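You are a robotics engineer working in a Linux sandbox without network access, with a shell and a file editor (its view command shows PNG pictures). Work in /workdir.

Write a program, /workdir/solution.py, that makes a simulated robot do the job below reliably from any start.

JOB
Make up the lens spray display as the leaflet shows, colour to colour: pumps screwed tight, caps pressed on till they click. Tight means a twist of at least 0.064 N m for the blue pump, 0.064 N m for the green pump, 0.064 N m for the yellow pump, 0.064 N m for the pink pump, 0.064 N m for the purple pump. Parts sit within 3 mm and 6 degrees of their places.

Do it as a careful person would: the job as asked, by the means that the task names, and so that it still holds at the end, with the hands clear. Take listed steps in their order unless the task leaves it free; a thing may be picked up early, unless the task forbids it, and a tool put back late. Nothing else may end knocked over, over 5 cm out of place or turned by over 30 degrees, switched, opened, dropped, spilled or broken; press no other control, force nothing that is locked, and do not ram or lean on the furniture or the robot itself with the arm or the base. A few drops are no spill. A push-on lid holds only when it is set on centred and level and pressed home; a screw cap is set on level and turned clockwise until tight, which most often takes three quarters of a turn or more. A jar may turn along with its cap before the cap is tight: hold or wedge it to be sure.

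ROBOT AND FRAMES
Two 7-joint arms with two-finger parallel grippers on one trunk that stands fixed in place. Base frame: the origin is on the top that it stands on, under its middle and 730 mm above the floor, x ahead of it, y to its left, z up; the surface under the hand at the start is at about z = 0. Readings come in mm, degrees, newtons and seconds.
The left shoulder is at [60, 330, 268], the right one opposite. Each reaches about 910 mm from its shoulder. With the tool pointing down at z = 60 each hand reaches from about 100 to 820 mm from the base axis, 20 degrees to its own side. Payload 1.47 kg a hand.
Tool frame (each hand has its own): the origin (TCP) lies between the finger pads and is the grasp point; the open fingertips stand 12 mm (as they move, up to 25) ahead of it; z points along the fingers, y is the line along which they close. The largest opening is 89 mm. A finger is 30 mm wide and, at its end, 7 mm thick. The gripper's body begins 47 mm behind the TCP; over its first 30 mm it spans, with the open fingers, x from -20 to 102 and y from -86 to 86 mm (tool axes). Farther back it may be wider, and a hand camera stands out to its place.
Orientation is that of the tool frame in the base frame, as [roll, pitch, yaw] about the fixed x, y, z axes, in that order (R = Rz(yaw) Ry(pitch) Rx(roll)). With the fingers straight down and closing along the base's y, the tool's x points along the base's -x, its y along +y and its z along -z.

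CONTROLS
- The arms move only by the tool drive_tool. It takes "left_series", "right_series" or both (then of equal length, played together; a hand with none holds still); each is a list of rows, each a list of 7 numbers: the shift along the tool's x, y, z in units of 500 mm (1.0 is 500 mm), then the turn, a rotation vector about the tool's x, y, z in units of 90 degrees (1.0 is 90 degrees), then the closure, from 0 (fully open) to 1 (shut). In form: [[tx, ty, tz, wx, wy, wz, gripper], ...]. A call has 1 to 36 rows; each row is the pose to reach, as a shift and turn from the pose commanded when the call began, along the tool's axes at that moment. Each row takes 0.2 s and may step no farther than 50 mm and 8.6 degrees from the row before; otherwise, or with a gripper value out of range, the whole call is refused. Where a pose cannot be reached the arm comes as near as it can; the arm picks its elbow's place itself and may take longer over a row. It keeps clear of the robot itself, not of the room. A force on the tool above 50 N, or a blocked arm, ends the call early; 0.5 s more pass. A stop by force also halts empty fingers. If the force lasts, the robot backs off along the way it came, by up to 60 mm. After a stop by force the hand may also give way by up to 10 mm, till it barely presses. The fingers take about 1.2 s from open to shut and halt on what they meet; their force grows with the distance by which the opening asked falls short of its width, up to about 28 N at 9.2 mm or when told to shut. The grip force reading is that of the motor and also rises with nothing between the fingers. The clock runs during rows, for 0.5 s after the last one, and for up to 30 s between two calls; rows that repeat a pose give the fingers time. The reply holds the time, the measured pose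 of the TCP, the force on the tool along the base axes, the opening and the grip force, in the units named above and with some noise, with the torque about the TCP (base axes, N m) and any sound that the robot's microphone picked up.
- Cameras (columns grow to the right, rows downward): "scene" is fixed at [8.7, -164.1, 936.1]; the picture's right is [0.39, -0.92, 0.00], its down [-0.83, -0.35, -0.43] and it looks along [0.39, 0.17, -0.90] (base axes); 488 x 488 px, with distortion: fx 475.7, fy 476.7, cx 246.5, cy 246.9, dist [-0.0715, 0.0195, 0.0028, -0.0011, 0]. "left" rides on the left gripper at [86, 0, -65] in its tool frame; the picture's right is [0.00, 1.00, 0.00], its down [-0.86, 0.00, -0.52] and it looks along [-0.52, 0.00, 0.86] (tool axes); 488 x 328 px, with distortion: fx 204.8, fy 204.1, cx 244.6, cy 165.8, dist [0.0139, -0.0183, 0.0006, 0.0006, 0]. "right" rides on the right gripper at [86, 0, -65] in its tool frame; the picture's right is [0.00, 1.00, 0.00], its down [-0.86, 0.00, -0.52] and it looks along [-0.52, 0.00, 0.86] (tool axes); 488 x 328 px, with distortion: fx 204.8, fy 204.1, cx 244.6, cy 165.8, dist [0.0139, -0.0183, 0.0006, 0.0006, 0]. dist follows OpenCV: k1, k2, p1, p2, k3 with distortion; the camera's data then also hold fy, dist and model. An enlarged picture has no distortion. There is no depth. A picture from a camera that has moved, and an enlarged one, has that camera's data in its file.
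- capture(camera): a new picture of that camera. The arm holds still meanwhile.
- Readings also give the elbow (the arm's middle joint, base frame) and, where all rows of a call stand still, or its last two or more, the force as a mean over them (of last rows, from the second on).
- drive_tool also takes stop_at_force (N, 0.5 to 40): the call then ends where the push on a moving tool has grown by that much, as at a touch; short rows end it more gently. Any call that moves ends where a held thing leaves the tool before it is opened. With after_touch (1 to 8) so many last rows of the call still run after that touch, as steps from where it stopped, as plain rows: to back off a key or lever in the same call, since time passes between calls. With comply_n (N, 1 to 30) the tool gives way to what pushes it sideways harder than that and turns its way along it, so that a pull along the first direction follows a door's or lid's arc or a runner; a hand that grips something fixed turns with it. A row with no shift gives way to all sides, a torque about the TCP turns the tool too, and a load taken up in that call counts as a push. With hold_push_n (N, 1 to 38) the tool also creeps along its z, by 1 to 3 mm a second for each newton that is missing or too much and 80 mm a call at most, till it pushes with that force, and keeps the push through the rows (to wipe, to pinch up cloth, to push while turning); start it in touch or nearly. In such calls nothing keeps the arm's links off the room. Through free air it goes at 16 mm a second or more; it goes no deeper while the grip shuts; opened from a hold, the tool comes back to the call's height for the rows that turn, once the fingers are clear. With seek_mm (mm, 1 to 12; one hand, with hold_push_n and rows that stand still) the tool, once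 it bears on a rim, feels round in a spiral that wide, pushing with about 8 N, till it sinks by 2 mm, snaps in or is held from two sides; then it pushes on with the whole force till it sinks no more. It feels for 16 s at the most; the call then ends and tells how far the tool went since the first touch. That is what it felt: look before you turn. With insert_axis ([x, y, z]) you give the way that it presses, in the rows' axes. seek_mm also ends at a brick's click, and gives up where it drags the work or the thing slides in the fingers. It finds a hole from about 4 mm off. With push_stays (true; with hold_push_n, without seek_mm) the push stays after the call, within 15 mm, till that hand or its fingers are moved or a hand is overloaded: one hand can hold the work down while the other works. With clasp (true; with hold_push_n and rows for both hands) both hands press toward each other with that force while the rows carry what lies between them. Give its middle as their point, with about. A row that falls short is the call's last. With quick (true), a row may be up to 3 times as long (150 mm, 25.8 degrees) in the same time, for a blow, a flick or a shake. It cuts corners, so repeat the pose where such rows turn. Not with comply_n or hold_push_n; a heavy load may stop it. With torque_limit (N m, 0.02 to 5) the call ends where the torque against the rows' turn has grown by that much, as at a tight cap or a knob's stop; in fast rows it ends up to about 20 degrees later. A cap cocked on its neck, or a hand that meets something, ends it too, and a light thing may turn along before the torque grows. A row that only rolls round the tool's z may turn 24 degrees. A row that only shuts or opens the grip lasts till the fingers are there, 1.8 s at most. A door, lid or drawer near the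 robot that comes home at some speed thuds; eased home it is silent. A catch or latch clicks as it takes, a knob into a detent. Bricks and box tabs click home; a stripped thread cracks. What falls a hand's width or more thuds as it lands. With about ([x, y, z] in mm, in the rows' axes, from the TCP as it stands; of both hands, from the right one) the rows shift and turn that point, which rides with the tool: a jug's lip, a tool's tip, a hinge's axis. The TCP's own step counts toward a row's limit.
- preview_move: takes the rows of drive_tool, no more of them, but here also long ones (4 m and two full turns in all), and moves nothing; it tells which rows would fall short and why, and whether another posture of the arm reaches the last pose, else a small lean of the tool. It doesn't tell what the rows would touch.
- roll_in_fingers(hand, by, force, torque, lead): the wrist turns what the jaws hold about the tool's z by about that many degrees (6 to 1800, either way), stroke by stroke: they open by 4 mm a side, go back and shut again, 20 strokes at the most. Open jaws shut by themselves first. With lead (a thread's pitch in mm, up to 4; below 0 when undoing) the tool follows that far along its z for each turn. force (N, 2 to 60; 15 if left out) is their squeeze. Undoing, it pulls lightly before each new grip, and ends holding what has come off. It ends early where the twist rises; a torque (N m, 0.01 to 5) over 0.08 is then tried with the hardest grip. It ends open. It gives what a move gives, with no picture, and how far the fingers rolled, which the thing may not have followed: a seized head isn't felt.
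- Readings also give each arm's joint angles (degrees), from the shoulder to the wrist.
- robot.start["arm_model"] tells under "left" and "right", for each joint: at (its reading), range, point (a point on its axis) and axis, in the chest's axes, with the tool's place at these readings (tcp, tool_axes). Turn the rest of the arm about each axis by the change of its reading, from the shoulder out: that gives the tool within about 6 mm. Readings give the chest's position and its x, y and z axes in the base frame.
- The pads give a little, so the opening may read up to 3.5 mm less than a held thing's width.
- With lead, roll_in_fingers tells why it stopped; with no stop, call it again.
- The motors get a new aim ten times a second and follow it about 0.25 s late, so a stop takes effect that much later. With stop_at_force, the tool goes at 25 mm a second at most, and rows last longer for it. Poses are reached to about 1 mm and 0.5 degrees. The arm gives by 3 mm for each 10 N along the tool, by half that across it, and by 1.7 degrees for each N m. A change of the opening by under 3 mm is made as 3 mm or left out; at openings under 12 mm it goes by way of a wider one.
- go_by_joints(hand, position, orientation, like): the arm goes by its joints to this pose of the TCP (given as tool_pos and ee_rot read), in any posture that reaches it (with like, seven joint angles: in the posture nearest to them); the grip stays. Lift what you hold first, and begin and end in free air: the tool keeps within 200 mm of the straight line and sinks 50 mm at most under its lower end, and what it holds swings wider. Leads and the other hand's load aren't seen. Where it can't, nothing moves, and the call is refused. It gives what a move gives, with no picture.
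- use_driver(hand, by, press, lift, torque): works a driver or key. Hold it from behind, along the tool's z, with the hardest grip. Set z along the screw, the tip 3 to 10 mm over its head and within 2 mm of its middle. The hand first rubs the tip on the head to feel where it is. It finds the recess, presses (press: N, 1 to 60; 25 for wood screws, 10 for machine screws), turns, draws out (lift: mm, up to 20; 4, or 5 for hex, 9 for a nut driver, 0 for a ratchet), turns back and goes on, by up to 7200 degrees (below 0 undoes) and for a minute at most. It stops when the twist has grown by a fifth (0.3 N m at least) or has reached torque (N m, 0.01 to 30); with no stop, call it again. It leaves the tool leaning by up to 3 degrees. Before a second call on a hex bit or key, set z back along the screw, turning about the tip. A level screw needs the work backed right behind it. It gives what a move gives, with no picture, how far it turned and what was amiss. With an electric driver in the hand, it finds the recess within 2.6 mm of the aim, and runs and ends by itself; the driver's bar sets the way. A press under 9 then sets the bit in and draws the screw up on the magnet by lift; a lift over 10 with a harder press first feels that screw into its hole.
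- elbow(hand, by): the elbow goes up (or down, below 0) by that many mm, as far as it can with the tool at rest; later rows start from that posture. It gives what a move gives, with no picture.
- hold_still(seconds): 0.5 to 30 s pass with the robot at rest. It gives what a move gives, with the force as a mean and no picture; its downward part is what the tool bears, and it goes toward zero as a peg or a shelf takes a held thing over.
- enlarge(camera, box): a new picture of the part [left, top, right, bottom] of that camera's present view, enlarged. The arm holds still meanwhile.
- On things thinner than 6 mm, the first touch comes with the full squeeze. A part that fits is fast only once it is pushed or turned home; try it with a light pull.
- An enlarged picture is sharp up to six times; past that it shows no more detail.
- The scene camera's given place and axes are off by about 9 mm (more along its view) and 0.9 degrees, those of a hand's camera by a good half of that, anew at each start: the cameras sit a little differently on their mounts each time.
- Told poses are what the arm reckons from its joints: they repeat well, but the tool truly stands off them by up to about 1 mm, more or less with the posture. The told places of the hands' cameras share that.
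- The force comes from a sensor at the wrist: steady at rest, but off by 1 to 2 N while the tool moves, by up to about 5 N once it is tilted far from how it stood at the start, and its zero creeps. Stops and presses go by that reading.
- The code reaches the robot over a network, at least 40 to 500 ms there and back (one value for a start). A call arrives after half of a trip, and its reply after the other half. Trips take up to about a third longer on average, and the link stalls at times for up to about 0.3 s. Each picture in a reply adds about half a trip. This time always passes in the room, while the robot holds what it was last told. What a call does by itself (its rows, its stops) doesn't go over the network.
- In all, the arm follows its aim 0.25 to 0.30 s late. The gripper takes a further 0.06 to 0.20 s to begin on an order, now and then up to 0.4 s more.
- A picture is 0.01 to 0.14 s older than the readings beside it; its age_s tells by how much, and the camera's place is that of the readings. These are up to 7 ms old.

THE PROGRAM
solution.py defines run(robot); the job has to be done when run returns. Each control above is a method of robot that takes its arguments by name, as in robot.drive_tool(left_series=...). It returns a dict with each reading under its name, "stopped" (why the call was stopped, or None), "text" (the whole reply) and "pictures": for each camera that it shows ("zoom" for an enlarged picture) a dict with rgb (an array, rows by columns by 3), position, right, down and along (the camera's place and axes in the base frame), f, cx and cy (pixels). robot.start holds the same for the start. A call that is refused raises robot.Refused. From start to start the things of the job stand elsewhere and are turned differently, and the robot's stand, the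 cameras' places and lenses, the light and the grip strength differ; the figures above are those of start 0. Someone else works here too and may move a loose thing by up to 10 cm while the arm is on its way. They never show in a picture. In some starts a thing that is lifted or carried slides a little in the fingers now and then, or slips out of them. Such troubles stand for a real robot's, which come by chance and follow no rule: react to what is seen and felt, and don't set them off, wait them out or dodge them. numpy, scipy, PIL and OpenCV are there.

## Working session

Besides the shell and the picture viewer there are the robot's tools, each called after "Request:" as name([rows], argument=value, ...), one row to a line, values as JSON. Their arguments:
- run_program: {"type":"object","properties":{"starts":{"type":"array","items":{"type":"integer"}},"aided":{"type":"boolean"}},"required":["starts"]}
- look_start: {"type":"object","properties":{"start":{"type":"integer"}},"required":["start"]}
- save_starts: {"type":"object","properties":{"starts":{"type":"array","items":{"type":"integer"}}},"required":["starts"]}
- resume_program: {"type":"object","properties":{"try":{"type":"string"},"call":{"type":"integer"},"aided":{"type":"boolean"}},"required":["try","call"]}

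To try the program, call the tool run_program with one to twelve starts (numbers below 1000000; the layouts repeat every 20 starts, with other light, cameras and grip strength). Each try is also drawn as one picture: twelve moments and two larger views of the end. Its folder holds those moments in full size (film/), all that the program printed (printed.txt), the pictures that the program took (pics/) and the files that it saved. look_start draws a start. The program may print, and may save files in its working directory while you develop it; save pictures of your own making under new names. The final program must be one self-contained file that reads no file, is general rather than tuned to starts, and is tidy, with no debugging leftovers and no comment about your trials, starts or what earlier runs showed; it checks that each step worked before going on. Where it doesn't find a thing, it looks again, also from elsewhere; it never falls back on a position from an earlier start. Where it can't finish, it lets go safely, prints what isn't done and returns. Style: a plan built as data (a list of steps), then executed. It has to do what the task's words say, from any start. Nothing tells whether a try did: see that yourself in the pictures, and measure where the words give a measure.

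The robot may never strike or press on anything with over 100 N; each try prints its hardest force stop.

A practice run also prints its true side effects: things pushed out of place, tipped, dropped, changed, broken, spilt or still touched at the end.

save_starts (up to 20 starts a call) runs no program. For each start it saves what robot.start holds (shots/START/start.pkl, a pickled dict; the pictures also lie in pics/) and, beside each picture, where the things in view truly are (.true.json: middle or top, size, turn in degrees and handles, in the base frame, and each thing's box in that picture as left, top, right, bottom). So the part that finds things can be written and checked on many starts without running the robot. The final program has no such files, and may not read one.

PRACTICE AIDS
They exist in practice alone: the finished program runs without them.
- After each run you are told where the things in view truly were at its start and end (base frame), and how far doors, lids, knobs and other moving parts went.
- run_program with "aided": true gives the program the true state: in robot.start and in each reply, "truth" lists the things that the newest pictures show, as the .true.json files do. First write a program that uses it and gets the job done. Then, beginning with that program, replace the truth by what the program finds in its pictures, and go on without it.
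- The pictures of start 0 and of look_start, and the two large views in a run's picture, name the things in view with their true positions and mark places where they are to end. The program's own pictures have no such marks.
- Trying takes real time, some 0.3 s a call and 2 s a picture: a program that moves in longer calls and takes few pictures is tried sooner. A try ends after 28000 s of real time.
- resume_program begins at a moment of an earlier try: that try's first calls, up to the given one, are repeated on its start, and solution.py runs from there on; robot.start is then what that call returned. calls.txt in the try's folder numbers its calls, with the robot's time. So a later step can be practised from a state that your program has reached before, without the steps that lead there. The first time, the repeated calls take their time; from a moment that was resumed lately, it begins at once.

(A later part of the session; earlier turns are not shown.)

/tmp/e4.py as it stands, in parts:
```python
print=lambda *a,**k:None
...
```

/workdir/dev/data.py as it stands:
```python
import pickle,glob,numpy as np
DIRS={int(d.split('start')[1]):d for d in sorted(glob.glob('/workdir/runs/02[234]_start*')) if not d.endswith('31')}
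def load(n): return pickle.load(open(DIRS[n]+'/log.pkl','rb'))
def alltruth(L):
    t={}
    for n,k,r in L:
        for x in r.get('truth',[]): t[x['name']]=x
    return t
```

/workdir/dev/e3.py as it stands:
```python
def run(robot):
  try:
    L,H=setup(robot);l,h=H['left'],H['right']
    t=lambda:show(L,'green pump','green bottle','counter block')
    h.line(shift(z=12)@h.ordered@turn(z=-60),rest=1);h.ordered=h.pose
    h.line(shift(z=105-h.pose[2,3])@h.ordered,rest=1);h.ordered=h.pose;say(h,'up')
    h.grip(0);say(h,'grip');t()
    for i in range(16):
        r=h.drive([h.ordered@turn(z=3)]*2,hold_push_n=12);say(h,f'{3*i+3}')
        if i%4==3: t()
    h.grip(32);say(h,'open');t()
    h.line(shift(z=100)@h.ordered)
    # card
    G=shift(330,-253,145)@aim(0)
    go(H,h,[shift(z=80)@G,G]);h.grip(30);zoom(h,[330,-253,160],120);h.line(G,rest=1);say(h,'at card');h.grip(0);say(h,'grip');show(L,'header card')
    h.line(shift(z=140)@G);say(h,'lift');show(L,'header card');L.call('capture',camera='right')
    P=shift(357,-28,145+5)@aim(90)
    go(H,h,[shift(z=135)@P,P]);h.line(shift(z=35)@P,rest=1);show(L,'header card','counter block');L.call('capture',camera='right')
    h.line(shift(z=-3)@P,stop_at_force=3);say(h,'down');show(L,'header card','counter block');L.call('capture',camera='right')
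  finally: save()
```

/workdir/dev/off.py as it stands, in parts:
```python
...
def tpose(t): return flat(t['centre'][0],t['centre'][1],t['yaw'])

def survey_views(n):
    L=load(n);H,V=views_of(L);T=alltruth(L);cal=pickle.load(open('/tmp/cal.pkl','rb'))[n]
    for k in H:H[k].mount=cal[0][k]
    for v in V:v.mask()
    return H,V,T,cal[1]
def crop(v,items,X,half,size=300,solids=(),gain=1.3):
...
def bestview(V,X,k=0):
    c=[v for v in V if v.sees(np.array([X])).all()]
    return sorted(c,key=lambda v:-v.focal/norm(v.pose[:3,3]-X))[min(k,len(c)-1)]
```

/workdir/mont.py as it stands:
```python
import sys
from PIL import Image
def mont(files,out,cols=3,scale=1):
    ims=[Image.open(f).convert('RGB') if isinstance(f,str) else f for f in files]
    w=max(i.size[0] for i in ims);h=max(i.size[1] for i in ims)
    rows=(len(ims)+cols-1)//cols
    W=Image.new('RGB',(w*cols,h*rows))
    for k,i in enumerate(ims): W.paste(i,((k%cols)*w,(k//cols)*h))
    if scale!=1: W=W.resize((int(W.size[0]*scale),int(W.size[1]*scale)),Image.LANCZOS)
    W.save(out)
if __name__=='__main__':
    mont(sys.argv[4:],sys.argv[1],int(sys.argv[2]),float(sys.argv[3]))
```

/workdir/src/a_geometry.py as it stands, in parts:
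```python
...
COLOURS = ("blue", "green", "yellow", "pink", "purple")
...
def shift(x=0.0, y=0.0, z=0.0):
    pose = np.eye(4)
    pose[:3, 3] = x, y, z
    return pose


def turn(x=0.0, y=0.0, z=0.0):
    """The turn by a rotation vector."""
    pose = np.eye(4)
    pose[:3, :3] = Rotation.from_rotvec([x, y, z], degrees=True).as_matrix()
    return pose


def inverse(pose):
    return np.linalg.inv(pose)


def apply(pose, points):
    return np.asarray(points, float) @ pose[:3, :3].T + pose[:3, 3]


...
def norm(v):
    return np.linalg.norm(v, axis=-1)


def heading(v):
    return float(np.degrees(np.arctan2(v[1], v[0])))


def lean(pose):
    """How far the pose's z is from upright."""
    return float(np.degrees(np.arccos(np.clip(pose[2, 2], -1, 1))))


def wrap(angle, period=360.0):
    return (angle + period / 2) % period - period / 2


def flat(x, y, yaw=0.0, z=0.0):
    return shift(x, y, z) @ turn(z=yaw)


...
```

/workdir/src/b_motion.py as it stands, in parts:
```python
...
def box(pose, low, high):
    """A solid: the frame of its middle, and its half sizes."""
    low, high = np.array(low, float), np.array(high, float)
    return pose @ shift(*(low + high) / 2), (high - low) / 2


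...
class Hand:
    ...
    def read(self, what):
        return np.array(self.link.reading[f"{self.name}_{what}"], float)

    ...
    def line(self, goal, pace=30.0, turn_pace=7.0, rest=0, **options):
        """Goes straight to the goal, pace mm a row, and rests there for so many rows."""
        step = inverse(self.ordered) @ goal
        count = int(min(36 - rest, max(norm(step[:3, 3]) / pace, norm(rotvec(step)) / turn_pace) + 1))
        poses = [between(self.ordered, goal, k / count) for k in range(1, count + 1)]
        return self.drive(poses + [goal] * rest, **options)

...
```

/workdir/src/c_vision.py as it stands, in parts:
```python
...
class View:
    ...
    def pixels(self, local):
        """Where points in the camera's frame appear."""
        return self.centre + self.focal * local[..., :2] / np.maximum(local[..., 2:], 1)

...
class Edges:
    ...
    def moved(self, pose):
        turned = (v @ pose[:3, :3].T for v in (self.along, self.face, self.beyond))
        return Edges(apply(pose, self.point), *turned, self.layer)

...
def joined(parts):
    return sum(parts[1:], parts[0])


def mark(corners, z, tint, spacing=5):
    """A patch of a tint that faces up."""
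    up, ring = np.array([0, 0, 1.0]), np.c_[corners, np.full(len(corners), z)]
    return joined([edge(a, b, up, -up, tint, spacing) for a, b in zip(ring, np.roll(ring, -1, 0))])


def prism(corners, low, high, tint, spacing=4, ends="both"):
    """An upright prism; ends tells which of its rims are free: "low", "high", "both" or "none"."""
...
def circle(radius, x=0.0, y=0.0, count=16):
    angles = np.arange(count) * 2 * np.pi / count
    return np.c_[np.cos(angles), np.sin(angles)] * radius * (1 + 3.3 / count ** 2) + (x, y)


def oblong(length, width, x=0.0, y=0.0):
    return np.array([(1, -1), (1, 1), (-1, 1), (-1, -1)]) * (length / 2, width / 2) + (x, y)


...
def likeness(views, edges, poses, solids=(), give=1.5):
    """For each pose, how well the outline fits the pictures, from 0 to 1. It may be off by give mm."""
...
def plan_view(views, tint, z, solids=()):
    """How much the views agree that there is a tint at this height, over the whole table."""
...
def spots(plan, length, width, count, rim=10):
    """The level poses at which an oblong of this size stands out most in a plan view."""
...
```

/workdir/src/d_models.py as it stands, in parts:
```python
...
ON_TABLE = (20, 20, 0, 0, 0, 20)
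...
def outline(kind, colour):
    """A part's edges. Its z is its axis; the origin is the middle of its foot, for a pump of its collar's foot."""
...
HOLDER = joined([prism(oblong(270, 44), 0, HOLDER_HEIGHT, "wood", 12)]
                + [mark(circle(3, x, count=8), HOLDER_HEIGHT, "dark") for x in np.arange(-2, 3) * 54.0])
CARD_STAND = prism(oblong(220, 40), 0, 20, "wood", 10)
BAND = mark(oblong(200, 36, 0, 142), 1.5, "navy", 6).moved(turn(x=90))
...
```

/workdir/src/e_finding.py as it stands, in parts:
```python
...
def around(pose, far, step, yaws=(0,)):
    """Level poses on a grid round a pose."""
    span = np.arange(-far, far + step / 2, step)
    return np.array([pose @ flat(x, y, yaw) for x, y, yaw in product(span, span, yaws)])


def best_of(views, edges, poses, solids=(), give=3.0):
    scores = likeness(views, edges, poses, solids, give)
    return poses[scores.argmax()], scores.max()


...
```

View /workdir/pics/a.png

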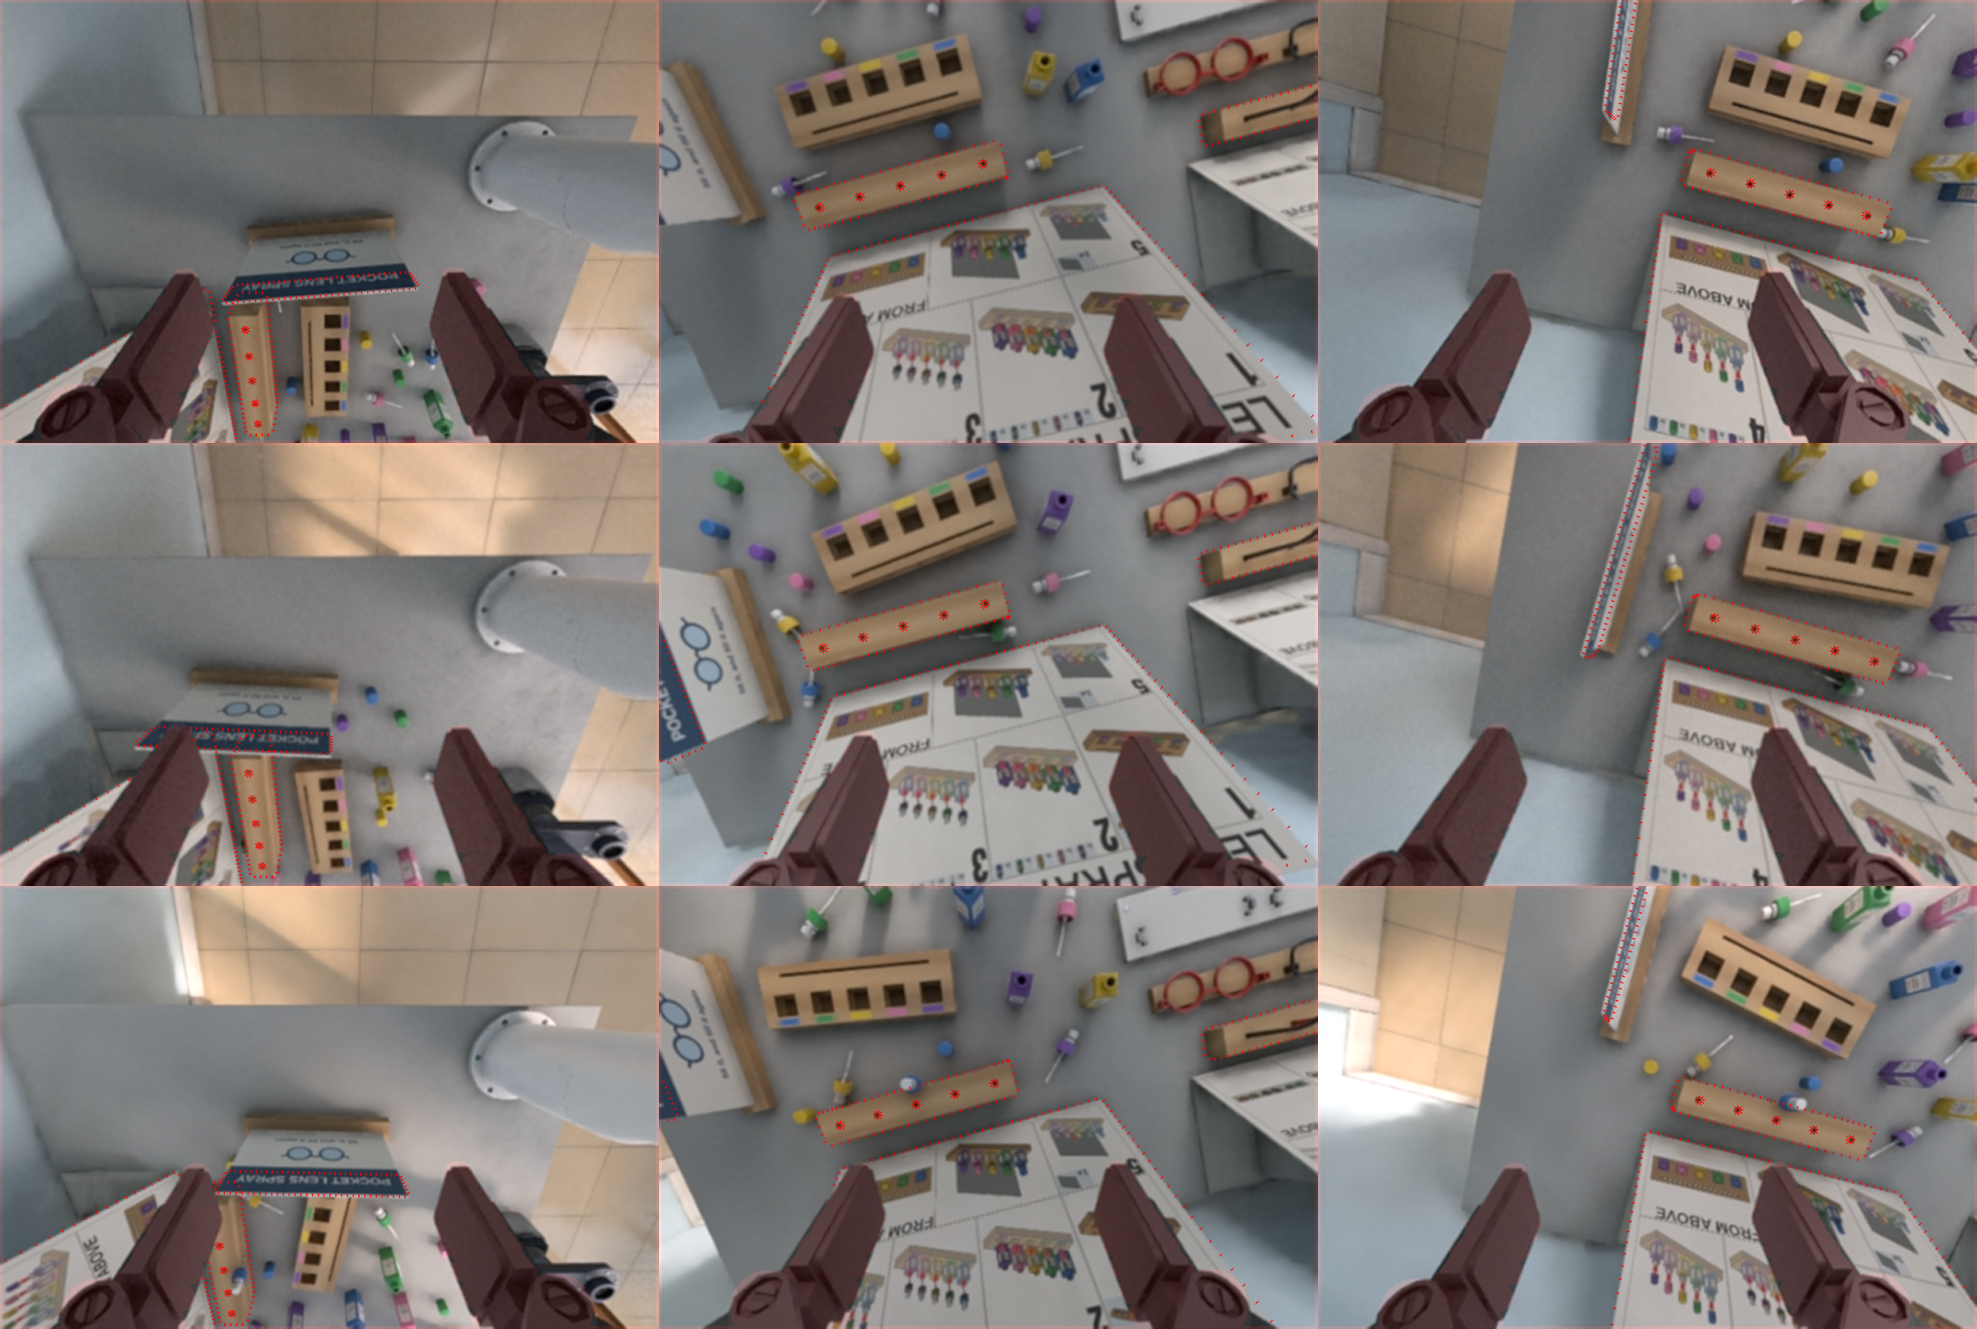

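```bash
cd /workdir; cat > /tmp/t8.py <<'E'
exec(open('/workdir/dev/off.py').read())
def rectify(v,P,ra,rb,s=2.5,gain=1.3):
    A,B=np.meshgrid(np.arange(*ra,1/s),np.arange(*rb,1/s)[::-1])
    u=v.pixels(apply(inverse(v.pose)@P,np.stack([A,B,0*A],-1))).astype(np.float32)
    im=np.clip(255*(cv2.remap(v.rgb,u,None,cv2.INTER_CUBIC).clip(0)/255)**(1/gain),0,255).astype(np.uint8)
    for a in range(-500,900,20):
        cv2.line(im,(int((a-ra[0])*s),0),(int((a-ra[0])*s),8),(255,0,0));cv2.putText(im,str(a),(int((a-ra[0])*s),20),0,.3,(255,255,0))
        y=int((rb[1]-a)*s);cv2.line(im,(0,y),(im.shape[1],y),(255,0,0)) if a%100==0 else cv2.line(im,(0,y),(30,y),(255,0,0));cv2.putText(im,str(a),(0,y),0,.3,(255,255,0))
    return Image.fromarray(im)
ims=[]
for n,ks in ((20,(1,21,22)),(23,(0,3,6))):
    H,V,T,b=survey_views(n);V=[v for v in V if v.box is None or v.box[1]==0];t=T['header card']
    P=tpose(t)@shift(z=83)@turn(x=88)@shift(y=-80)
    for k in ks: ims.append(rectify(V[k],P,(-125,125),(-20,175)))
mont(ims,'pics/a.png',3)
E
python3 /tmp/t8.py
```

```text
(no output)
```

View /workdir/pics/a.png

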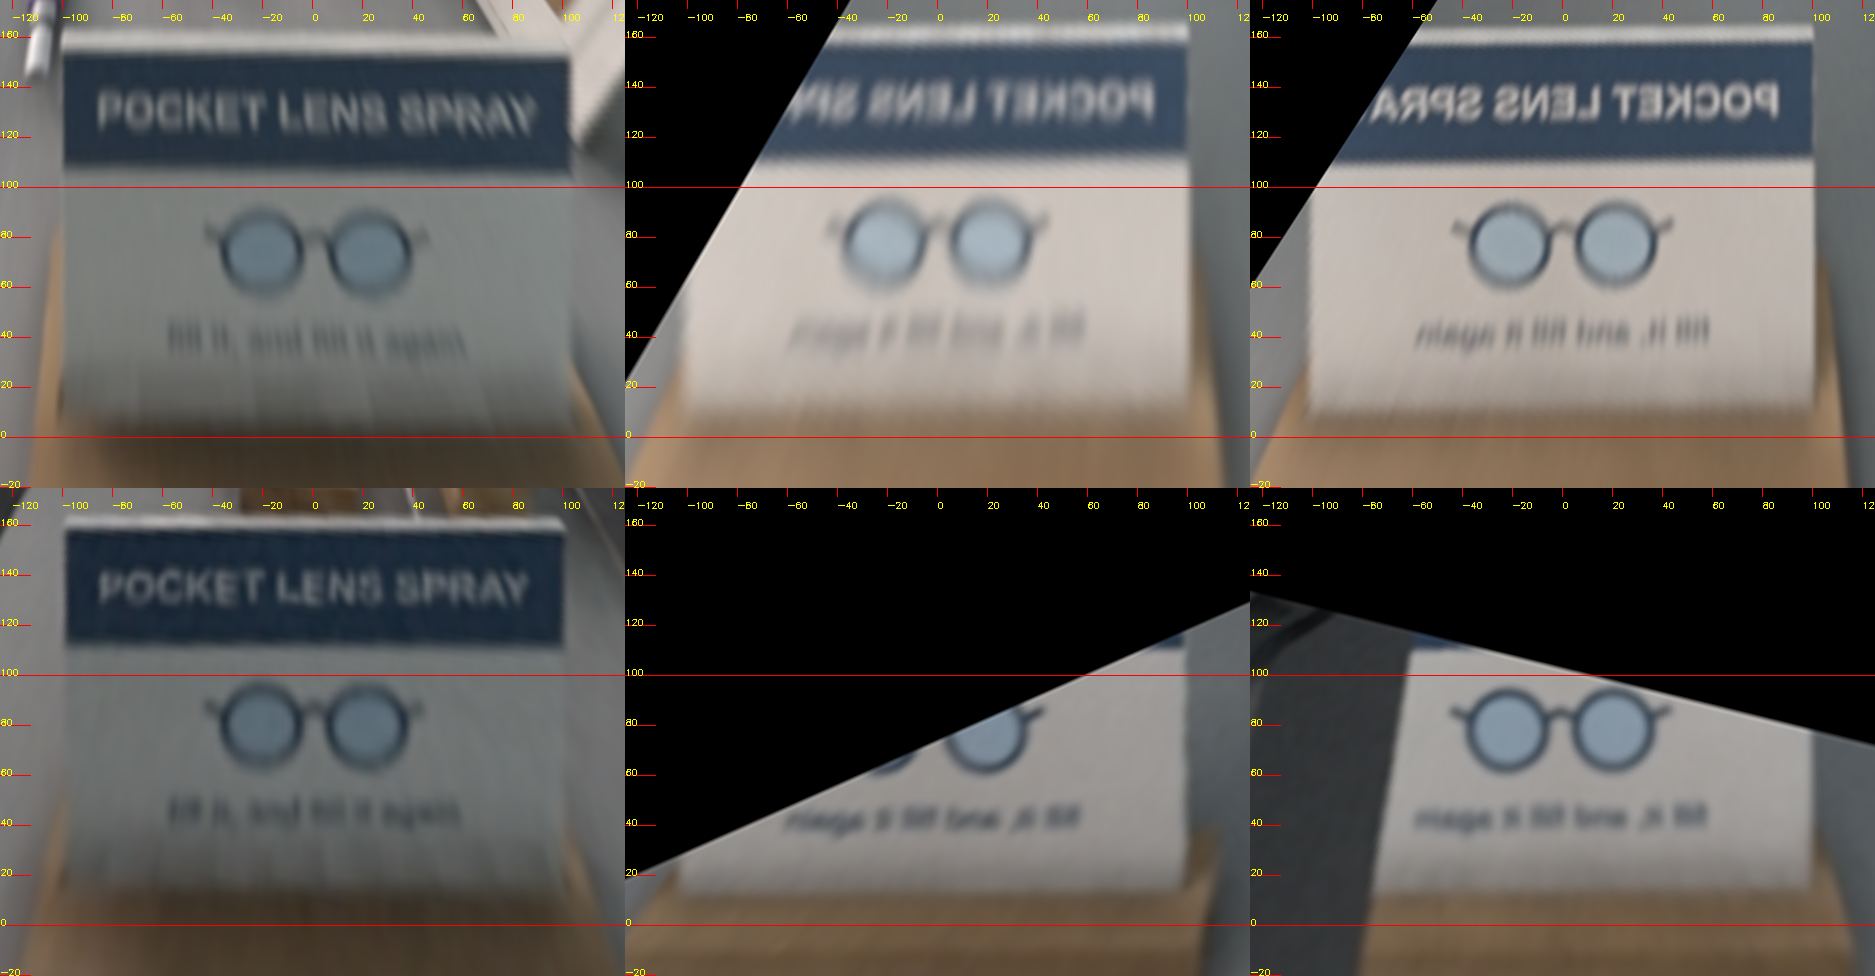

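```bash
cd /workdir; python3 - <<'E'
s=open('src/d_models.py').read()
i=s.index('CARD_STAND =')
s=s[:i]+'''CARD_FACE = joined([mark(oblong(200, 48, 0, 136), 1.5, "navy", 6), mark(oblong(200, 95, 0, 64.5), 1.5, "white", 12),
                    mark(circle(18, -21, 80), 1.5, "dark"), mark(circle(18, 21, 80), 1.5, "dark")]).moved(turn(x=90))
CARD = CARD_FACE + CARD_FACE.moved(turn(z=180)) + mark(oblong(200, 3), 160, "white", 8)
CARD_STAND = prism(oblong(220, 40), 0, 20, "wood", 10)
LEAFLET_SHEET = shift(z=5.5) @ turn(x=60)
LEAFLET = mark(oblong(420, 297, 0, 148.5), 0, "white", 12).moved(LEAFLET_SHEET)
'''
open('src/d_models.py','w').write(s)
E
cat > /tmp/t7.py <<'E'
exec(open('/workdir/dev/off.py').read())
ims=[];F={}
for n in sorted(DIRS):
    H,V,T,b=survey_views(n);V=[v for v in V if v.box is None or v.box[1]==0];W=[v for v in V if v.box is None]
    def search(e,cands,play=ON_TABLE,reaches=(6,4,2.5,1.5)):
        r=[]
        for s in cands:
            p,_=best_of(W,e,s,give=4);p=fit(V,e,p,play,reaches);r.append((likeness(V,e,p[None])[0],p))
        r.sort(key=lambda x:-x[0]);return r[0][1],np.array([x[0] for x in r])
    t0=time.time()
    h,hs=search(HOLDER,[around(s,8,4) for s in spots(plan_view(W,'wood',56),270,44,3)])
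    c,cs=search(CARD,[around(s@shift(z=3),40,8,(-4,0,4)) for s in spots(plan_view(W,'navy',136),200,24,2)],(20,20,0,2,0,20))
    st,ss=search(CARD_STAND,[around(flat(*c[:2,3],heading(c[:,0])),0,1)],(3,3,0,0,0,2))
    t=T['header card'];ce=np.r_[apply(c,[0,0,80])-t['centre'],wrap(heading(c[:,0])-t['yaw'],180),lean(c)]
    G=np.array([flat(x,y,yaw) for x in range(450,680,10) for y in range(-150,200,20) for yaw in range(-96,-83,3)])
    l,ls=search(LEAFLET,[G],reaches=(20,12,6,3))
    G=np.array([flat(x,y,yaw) for x in range(450,680,10) for y in range(450,700,20) for yaw in range(-96,-83,3)])
    l2,ls2=search(LEAFLET,[G],reaches=(20,12,6,3))
    f=lambda p:np.r_[p[:2,3],heading(p[:,0])].round()
    print(n,'H',f(h),hs,'C',ce.round(1),cs,'S',(inverse(st)@c)[:2,3].round(1),ss,'L',f(l),ls,f(l2),ls2,round(time.time()-t0))
    F[n]=dict(holder=h,card=c,stand=st,leaflet=l,leaflet2=l2,block=b)
    im=np.stack([plan_view(W,'wood',z) for z in (56,25,0)],-1);ims.append(Image.fromarray((im.clip(0,1)*255).astype(np.uint8)[::-1]))
pickle.dump(F,open('/tmp/furn.pkl','wb'))
mont(ims,'pics/a.png',7,1.3)
E
python3 /tmp/t7.py
```

```text
20 H [525. -79.  86.] [0.79 0.13 0.01] C [ 0.4 -0.4 -0.  -0.2  1.8] [0.71 0.04] S [-0.5  0.1] [0.54] L [580. -75. -91.] [0.74] [589. 527. -93.] [0.58] 2
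21 H [504.  21.  90.] [0.81 0.19 0.08] C [-0.4  0.3 -0.   0.2  1.8] [0.57 0.02] S [-0.2 -0.2] [0.66] L [585.  80. -90.] [0.91] [590. 627. -94.] [0.57] 2
22 H [455. -29.  90.] [0.85 0.15 0.09] C [ 0.4  0.8 -0.   0.1  1.6] [0.77 0.11] S [-0.1 -0.2] [0.55] L [519. -46. -89.] [0.92] [525. 575. -90.] [0.8] 2
23 H [455.  20.  90.] [0.83 0.2  0.15] C [-0.6  1.  -0.  -0.3  1.8] [0.74 0.02] S [ 0.1 -0.2] [0.5] L [528. 133. -90.] [0.56] [540. 626. -93.] [0.69] 2
24 H [456.  20.  90.] [0.83 0.18 0.11] C [ 0.2 -0.2 -0.   0.2  1.8] [0.63 0.04] S [0.2 0.1] [0.6] L [528. 133. -90.] [0.55] [528. 625. -90.] [0.79] 2
25 H [505.  20.  90.] [0.84 0.11 0.09] C [-0.2  0.4 -0.  -0.6  2. ] [0.64 0.04] S [0.3 0.4] [0.57] L [580.  69. -89.] [0.86] [582. 626. -92.] [0.72] 2
26 H [455.  20.  90.] [0.79 0.18 0.09] C [ 0.   0.3 -0.  -0.1  1.8] [0.67 0.11] S [ 0.  -0.3] [0.54] L [533.  66. -90.] [0.87] [538. 628. -93.] [0.7] 2
27 H [505.  20.  90.] [0.79 0.18 0.06] C [-0.2  1.1 -0.  -0.3  1.9] [0.52 0.05] S [ 0.  -0.3] [0.64] L [575. 112. -89.] [0.86] [594. 627. -95.] [0.64] 2
28 H [505.  21.  90.] [0.87 0.21 0.11] C [ 0.4  0.3 -0.   0.1  1.8] [0.73 0.02] S [-0.2  0.2] [0.53] L [575.  69. -90.] [0.88] [576. 625. -90.] [0.78] 2
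29 H [454.  21.  90.] [0.84 0.22 0.21] C [ 0.2  0.3 -0.  -0.1  1.7] [0.56 0.06] S [-0.   0.2] [0.52] L [526. 124. -90.] [0.5] [532. 626. -92.] [0.71] 1
30 H [505. -81.  90.] [0.89 0.16 0.14] C [-0.5 -0.3 -0.  -0.2  1.8] [0.69 0.04] S [0.  0.1] [0.53] L [581.  -8. -91.] [0.91] [583. 525. -92.] [0.66] 2
32 H [506. -80.  90.] [0.81 0.17 0.07] C [ 0.1 -0.6 -0.   0.2  1.8] [0.74 0.04] S [0.1 0.4] [0.58] L [578.  32. -90.] [0.49] [588. 527. -93.] [0.6] 2
33 H [505.  20.  90.] [0.88 0.2  0.11] C [ 0.6  0.4 -0.  -0.4  1.8] [0.69 0.03] S [ 0. -0.] [0.59] L [570. -29. -91.] [0.89] [587. 625. -93.] [0.59] 2
34 H [505. -81.  90.] [0.87 0.16 0.09] C [-0.8 -0.1 -0.  -0.4  1.8] [0.76 0.04] S [ 0.2 -0.3] [0.51] L [577.  31. -90.] [0.52] [579. 524. -90.] [0.78] 2
35 H [534. -16.  91.] [0.72 0.27 0.09] C [ 0.5 -0.6 -0.  -0.2  1.8] [0.75 0.03] S [0.2 0.2] [0.5] L [577.  31. -90.] [0.35] [584. 526. -92.] [0.63] 2
36 H [455.  19.  90.] [0.79 0.16 0.14] C [ 0.  -0.2 -0.   0.   2. ] [0.65 0.65] S [-0.2 -0.1] [0.48] L [533.  55. -91.] [0.9] [541. 625. -94.] [0.64] 2
37 H [505. -80.  90.] [0.9  0.16 0.08] C [-0.2  0.3 -0.   0.2  1.8] [0.86 0.04] S [ 0.1 -0.1] [0.55] L [577. -67. -90.] [0.5] [588. 525. -93.] [0.55] 1
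38 H [506.  20.  90.] [0.76 0.29 0.1 ] C [-0.3  0.8 -0.  -0.2  1.8] [0.7  0.02] S [-0.  0.] [0.61] L [578. 132. -90.] [0.52] [592. 627. -94.] [0.64] 2
39 H [505. -30.  90.] [0.73 0.23 0.07] C [ 0.2  0.1 -0.   0.5  1.7] [0.57 0.01] S [-0.1  0.4] [0.52] L [577.  14. -91.] [0.85] [575. 575. -90.] [0.81] 2
```

View /workdir/pics/a.png

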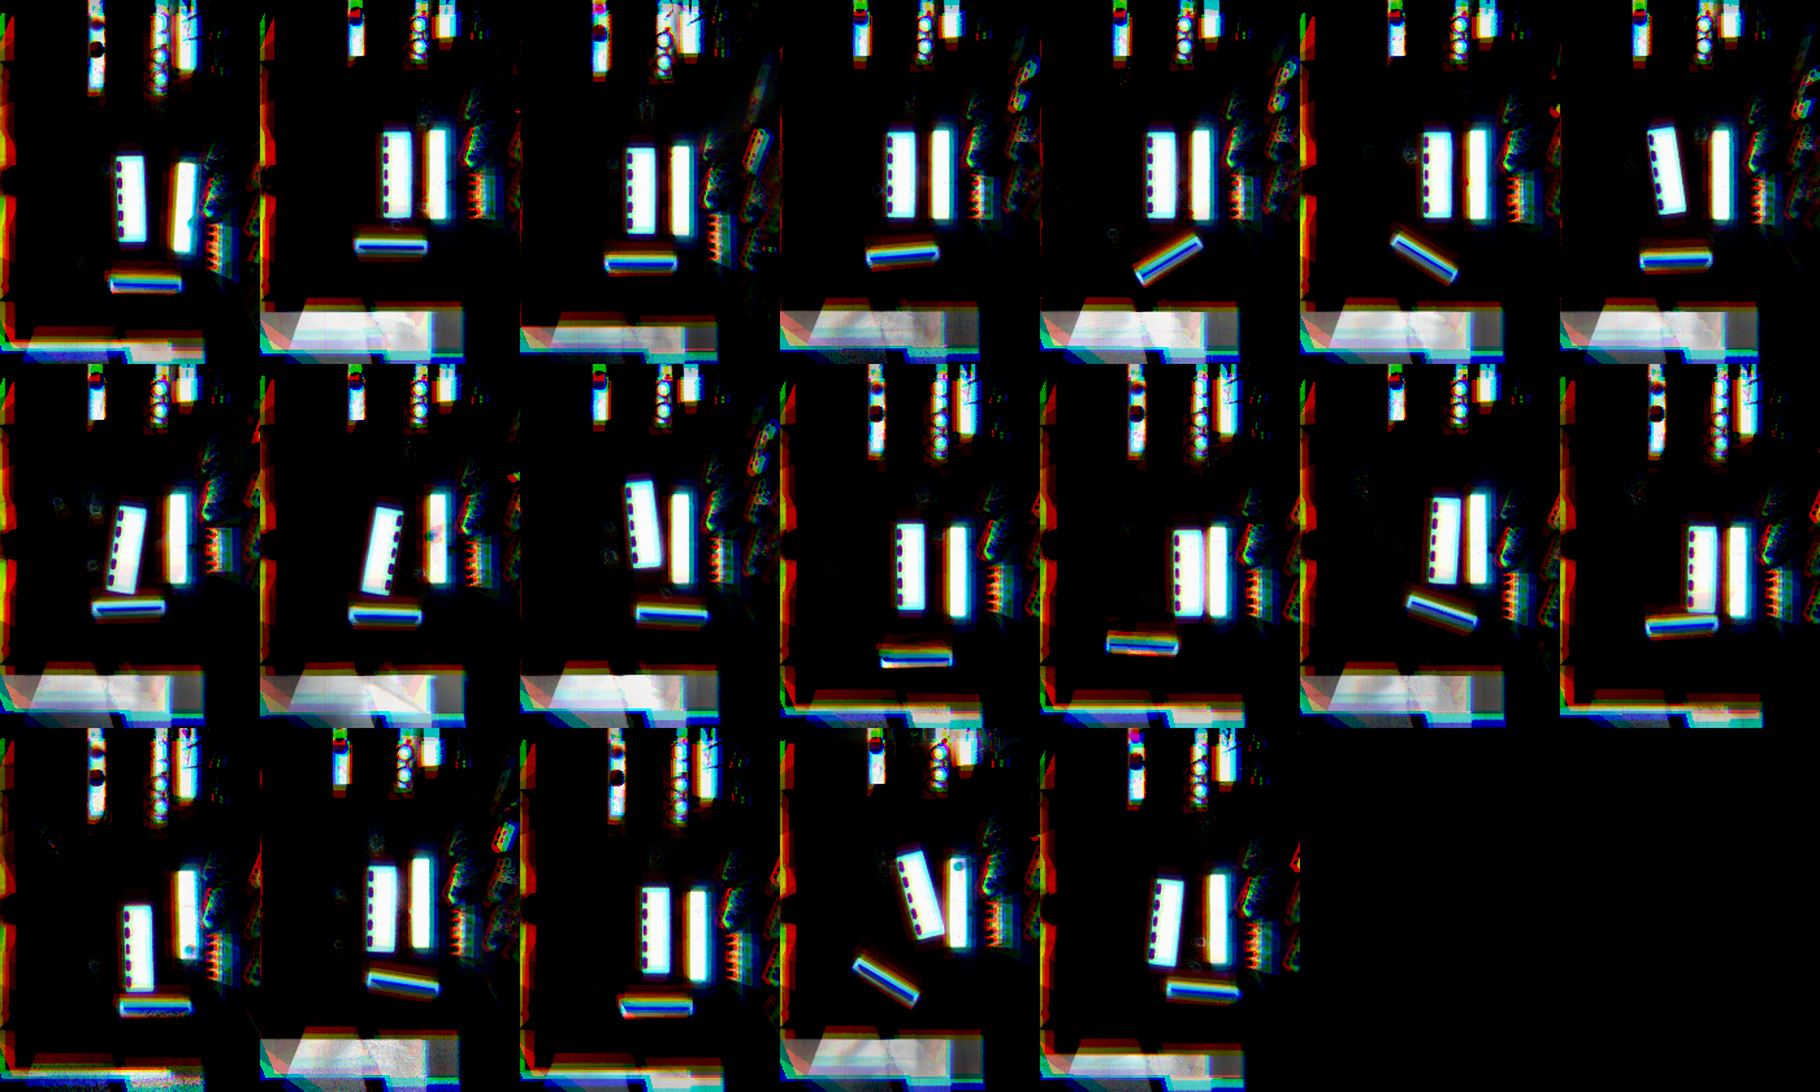

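```bash
cd /workdir; cat > /tmp/t9.py <<'E'
exec(open('/workdir/dev/off.py').read())
F=pickle.load(open('/tmp/furn.pkl','rb'))
REST={'bottle':[(shift(),68,range(0,90,15))],'cap':[(shift(),14,[0])],'pump':[(shift(-8,0,11.7)@turn(y=90),12,range(0,360,10))]}
for n in sorted(DIRS):
    H,V,T,b=survey_views(n);V=[v for v in V if v.box is None or v.box[1]==0];W=[v for v in V if v.box is None];f=F[n]
    S=[box(b,(-130,-40,0),(130,40,28)),box(f['holder'],(-135,-22,0),(135,22,56)),box(f['card'],(-100,-1.5,0),(100,1.5,160)),box(f['stand'],(-110,-20,0),(110,20,20))]
    t0=time.time();out=[]
    for kind in ('bottle','pump','cap'):
      for c in COLOURS:
        r=[]
        for rest,z,yaws in REST[kind]:
            e=outline(kind,c).moved(rest)
            for s in spots(plan_view(W,c,z,S),22,22,5):
                p,sc=best_of(W,e,around(s,3,3,yaws),S,2.5)
                if sc<.08: continue
                p=fit(V,e,p,ON_TABLE,(4,2.5,1.5),S);r.append((likeness(V,e,p[None],S)[0],p@rest))
        if kind=='pump':
            e=outline(kind,c);p,sc=best_of(W,e,np.array([f['holder']@shift(54*k,0,56) for k in range(-2,3)]),S)
            if sc>.08: p=fit(V,e,p,(1,1,0,4,4,0),(4,2.5,1.5),S);r.append((likeness(V,e,p[None],S)[0],p))
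        r.sort(key=lambda x:-x[0]);t=T.get(f'{c} {kind}')
        mid=dict(bottle=38.5,pump=-7.25,cap=12)[kind]
        err=[norm(apply(p,[0,0,mid])-t['centre']) if t else -1 for s,p in r]
        o=[(s,p) for s,p in r[1:] if norm(p[:2,3]-r[0][1][:2,3])>10]
        if not r or not 0<=err[0]<2 or r[0][0]<.5 or (o and o[0][0]>r[0][0]-.2): out.append(f'{c} {kind} '+' '.join(f'{s:.2f}({e:.1f})' for (s,p),e in list(zip(r,err))[:3]))
    print(n,round(time.time()-t0),'; '.join(out),flush=True)
E
python3 /tmp/t9.py
```

```text
20 8 purple bottle 0.49(0.6) 0.14(570.6); green pump 0.27(299.3) 0.14(109.1) 0.10(433.7); purple cap 0.80(-1.0) 0.38(-1.0) 0.13(-1.0)
21 7 blue pump 0.71(2.7) 0.20(318.5) 0.13(301.4); purple cap 0.83(-1.0) 0.49(-1.0) 0.12(-1.0)
22 8 
23 8 green bottle 0.48(0.9) 0.07(597.4); purple cap 0.79(-1.0) 0.47(-1.0) 0.20(-1.0)
24 7 blue cap 0.59(0.8) 0.44(317.0) 0.14(463.0); purple cap 0.74(-1.0) 0.42(-1.0) 0.25(-1.0)
25 7 purple cap 0.70(-1.0) 0.46(-1.0) 0.18(-1.0)
26 7 purple cap 0.76(-1.0) 0.48(-1.0) 0.16(-1.0)
27 7 purple cap 0.77(-1.0) 0.43(-1.0) 0.24(-1.0)
28 7 blue pump 0.26(66.3) 0.16(242.2) 0.13(212.3); green cap 0.54(0.6) 0.48(269.5) 0.18(193.8); purple cap 0.77(-1.0) 0.42(-1.0) 0.33(-1.0)
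29 7 blue pump 0.76(2.0) 0.24(218.9) 0.14(464.9); pink pump 0.67(2.2) 0.26(352.7) 0.10(302.8); purple cap 0.78(-1.0) 0.42(-1.0) 0.19(-1.0)
30 6 purple pump 0.74(2.2) 0.21(622.7) 0.11(575.0); purple cap 0.76(-1.0) 0.36(-1.0) 0.21(-1.0)
32 7 
33 7 purple cap 0.80(-1.0) 0.46(-1.0) 0.14(-1.0)
34 7 purple cap 0.86(-1.0) 0.46(-1.0) 0.26(-1.0)
35 8 yellow bottle 0.47(0.6) 0.09(507.4) 0.07(526.9); blue cap 0.72(0.5) 0.53(226.1) 0.17(245.8); purple cap 0.74(-1.0) 0.50(-1.0) 0.19(-1.0)
36 8 purple bottle 0.71(2.2) 0.16(450.1) 0.15(450.4); yellow pump 0.65(2.2) 0.22(160.1) 0.14(383.3); pink cap 0.68(2.5) 0.47(348.4) 0.16(421.0); purple cap 0.64(-1.0) 0.43(-1.0) 0.21(-1.0)
37 8 purple cap 0.74(-1.0) 0.44(-1.0) 0.25(-1.0)
38 8 purple cap 0.86(-1.0) 0.47(-1.0) 0.22(-1.0)
39 8 blue bottle 0.43(0.8) 0.09(517.8); green bottle 0.50(1.0) 0.04(485.4); purple cap 0.70(-1.0) 0.50(-1.0) 0.14(-1.0)
```

```bash
cd /workdir; cat > /tmp/t10.py <<'E'
exec(open('/workdir/dev/off.py').read())
F=pickle.load(open('/tmp/furn.pkl','rb'));ims=[]
for n in (20,28,35,38):
    H,V,T,b=survey_views(n);L=load(n)
    for c in COLOURS:
        t=T[c+' pump']
        if t['tilt']<80:
            print(n,t,apply(inverse(F[n]['holder']),t['centre']),[x['centre'] for x in L[0][2]['truth'] if x['name']==t['name']]);X=np.array(t['centre'])+(0,0,15)
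            for k in (0,2,3,5,7): ims.append(crop(bestview(V,X,k),[],X,70,320))
mont(ims,'pics/a.png',5)
E
python3 /tmp/t10.py
```

```text
20 {'name': 'green pump', 'centre': [547.0, -130.0, 49.0], 'size': [23.0, 23.0, 82.0], 'yaw': 108.0, 'tilt': 3, 'foot_top_z': [7.0, 91.0]} [-49.09 -25.5   49.  ] [[547.0, -130.0, 49.0]]
28 {'name': 'blue pump', 'centre': [479.0, 26.0, 49.0], 'size': [23.0, 23.0, 82.0], 'yaw': -74.0, 'tilt': 4, 'foot_top_z': [7.0, 91.0]} [ 5.32 26.02 49.  ] [[479.0, 26.0, 49.0]]
35 {'name': 'yellow pump', 'centre': [536.0, -126.0, 49.0], 'size': [23.0, 23.0, 82.0], 'yaw': 57.0, 'tilt': 0, 'foot_top_z': [8.0, 90.0]} [-109.74    0.63   49.  ] [[536.0, -126.0, 49.0]]
38 {'name': 'pink pump', 'centre': [505.0, 130.0, 49.0], 'size': [23.0, 23.0, 82.0], 'yaw': -90.0, 'tilt': 0, 'foot_top_z': [8.0, 90.0]} [109.76   0.65  49.  ] [[505.0, 130.0, 49.0]]
```

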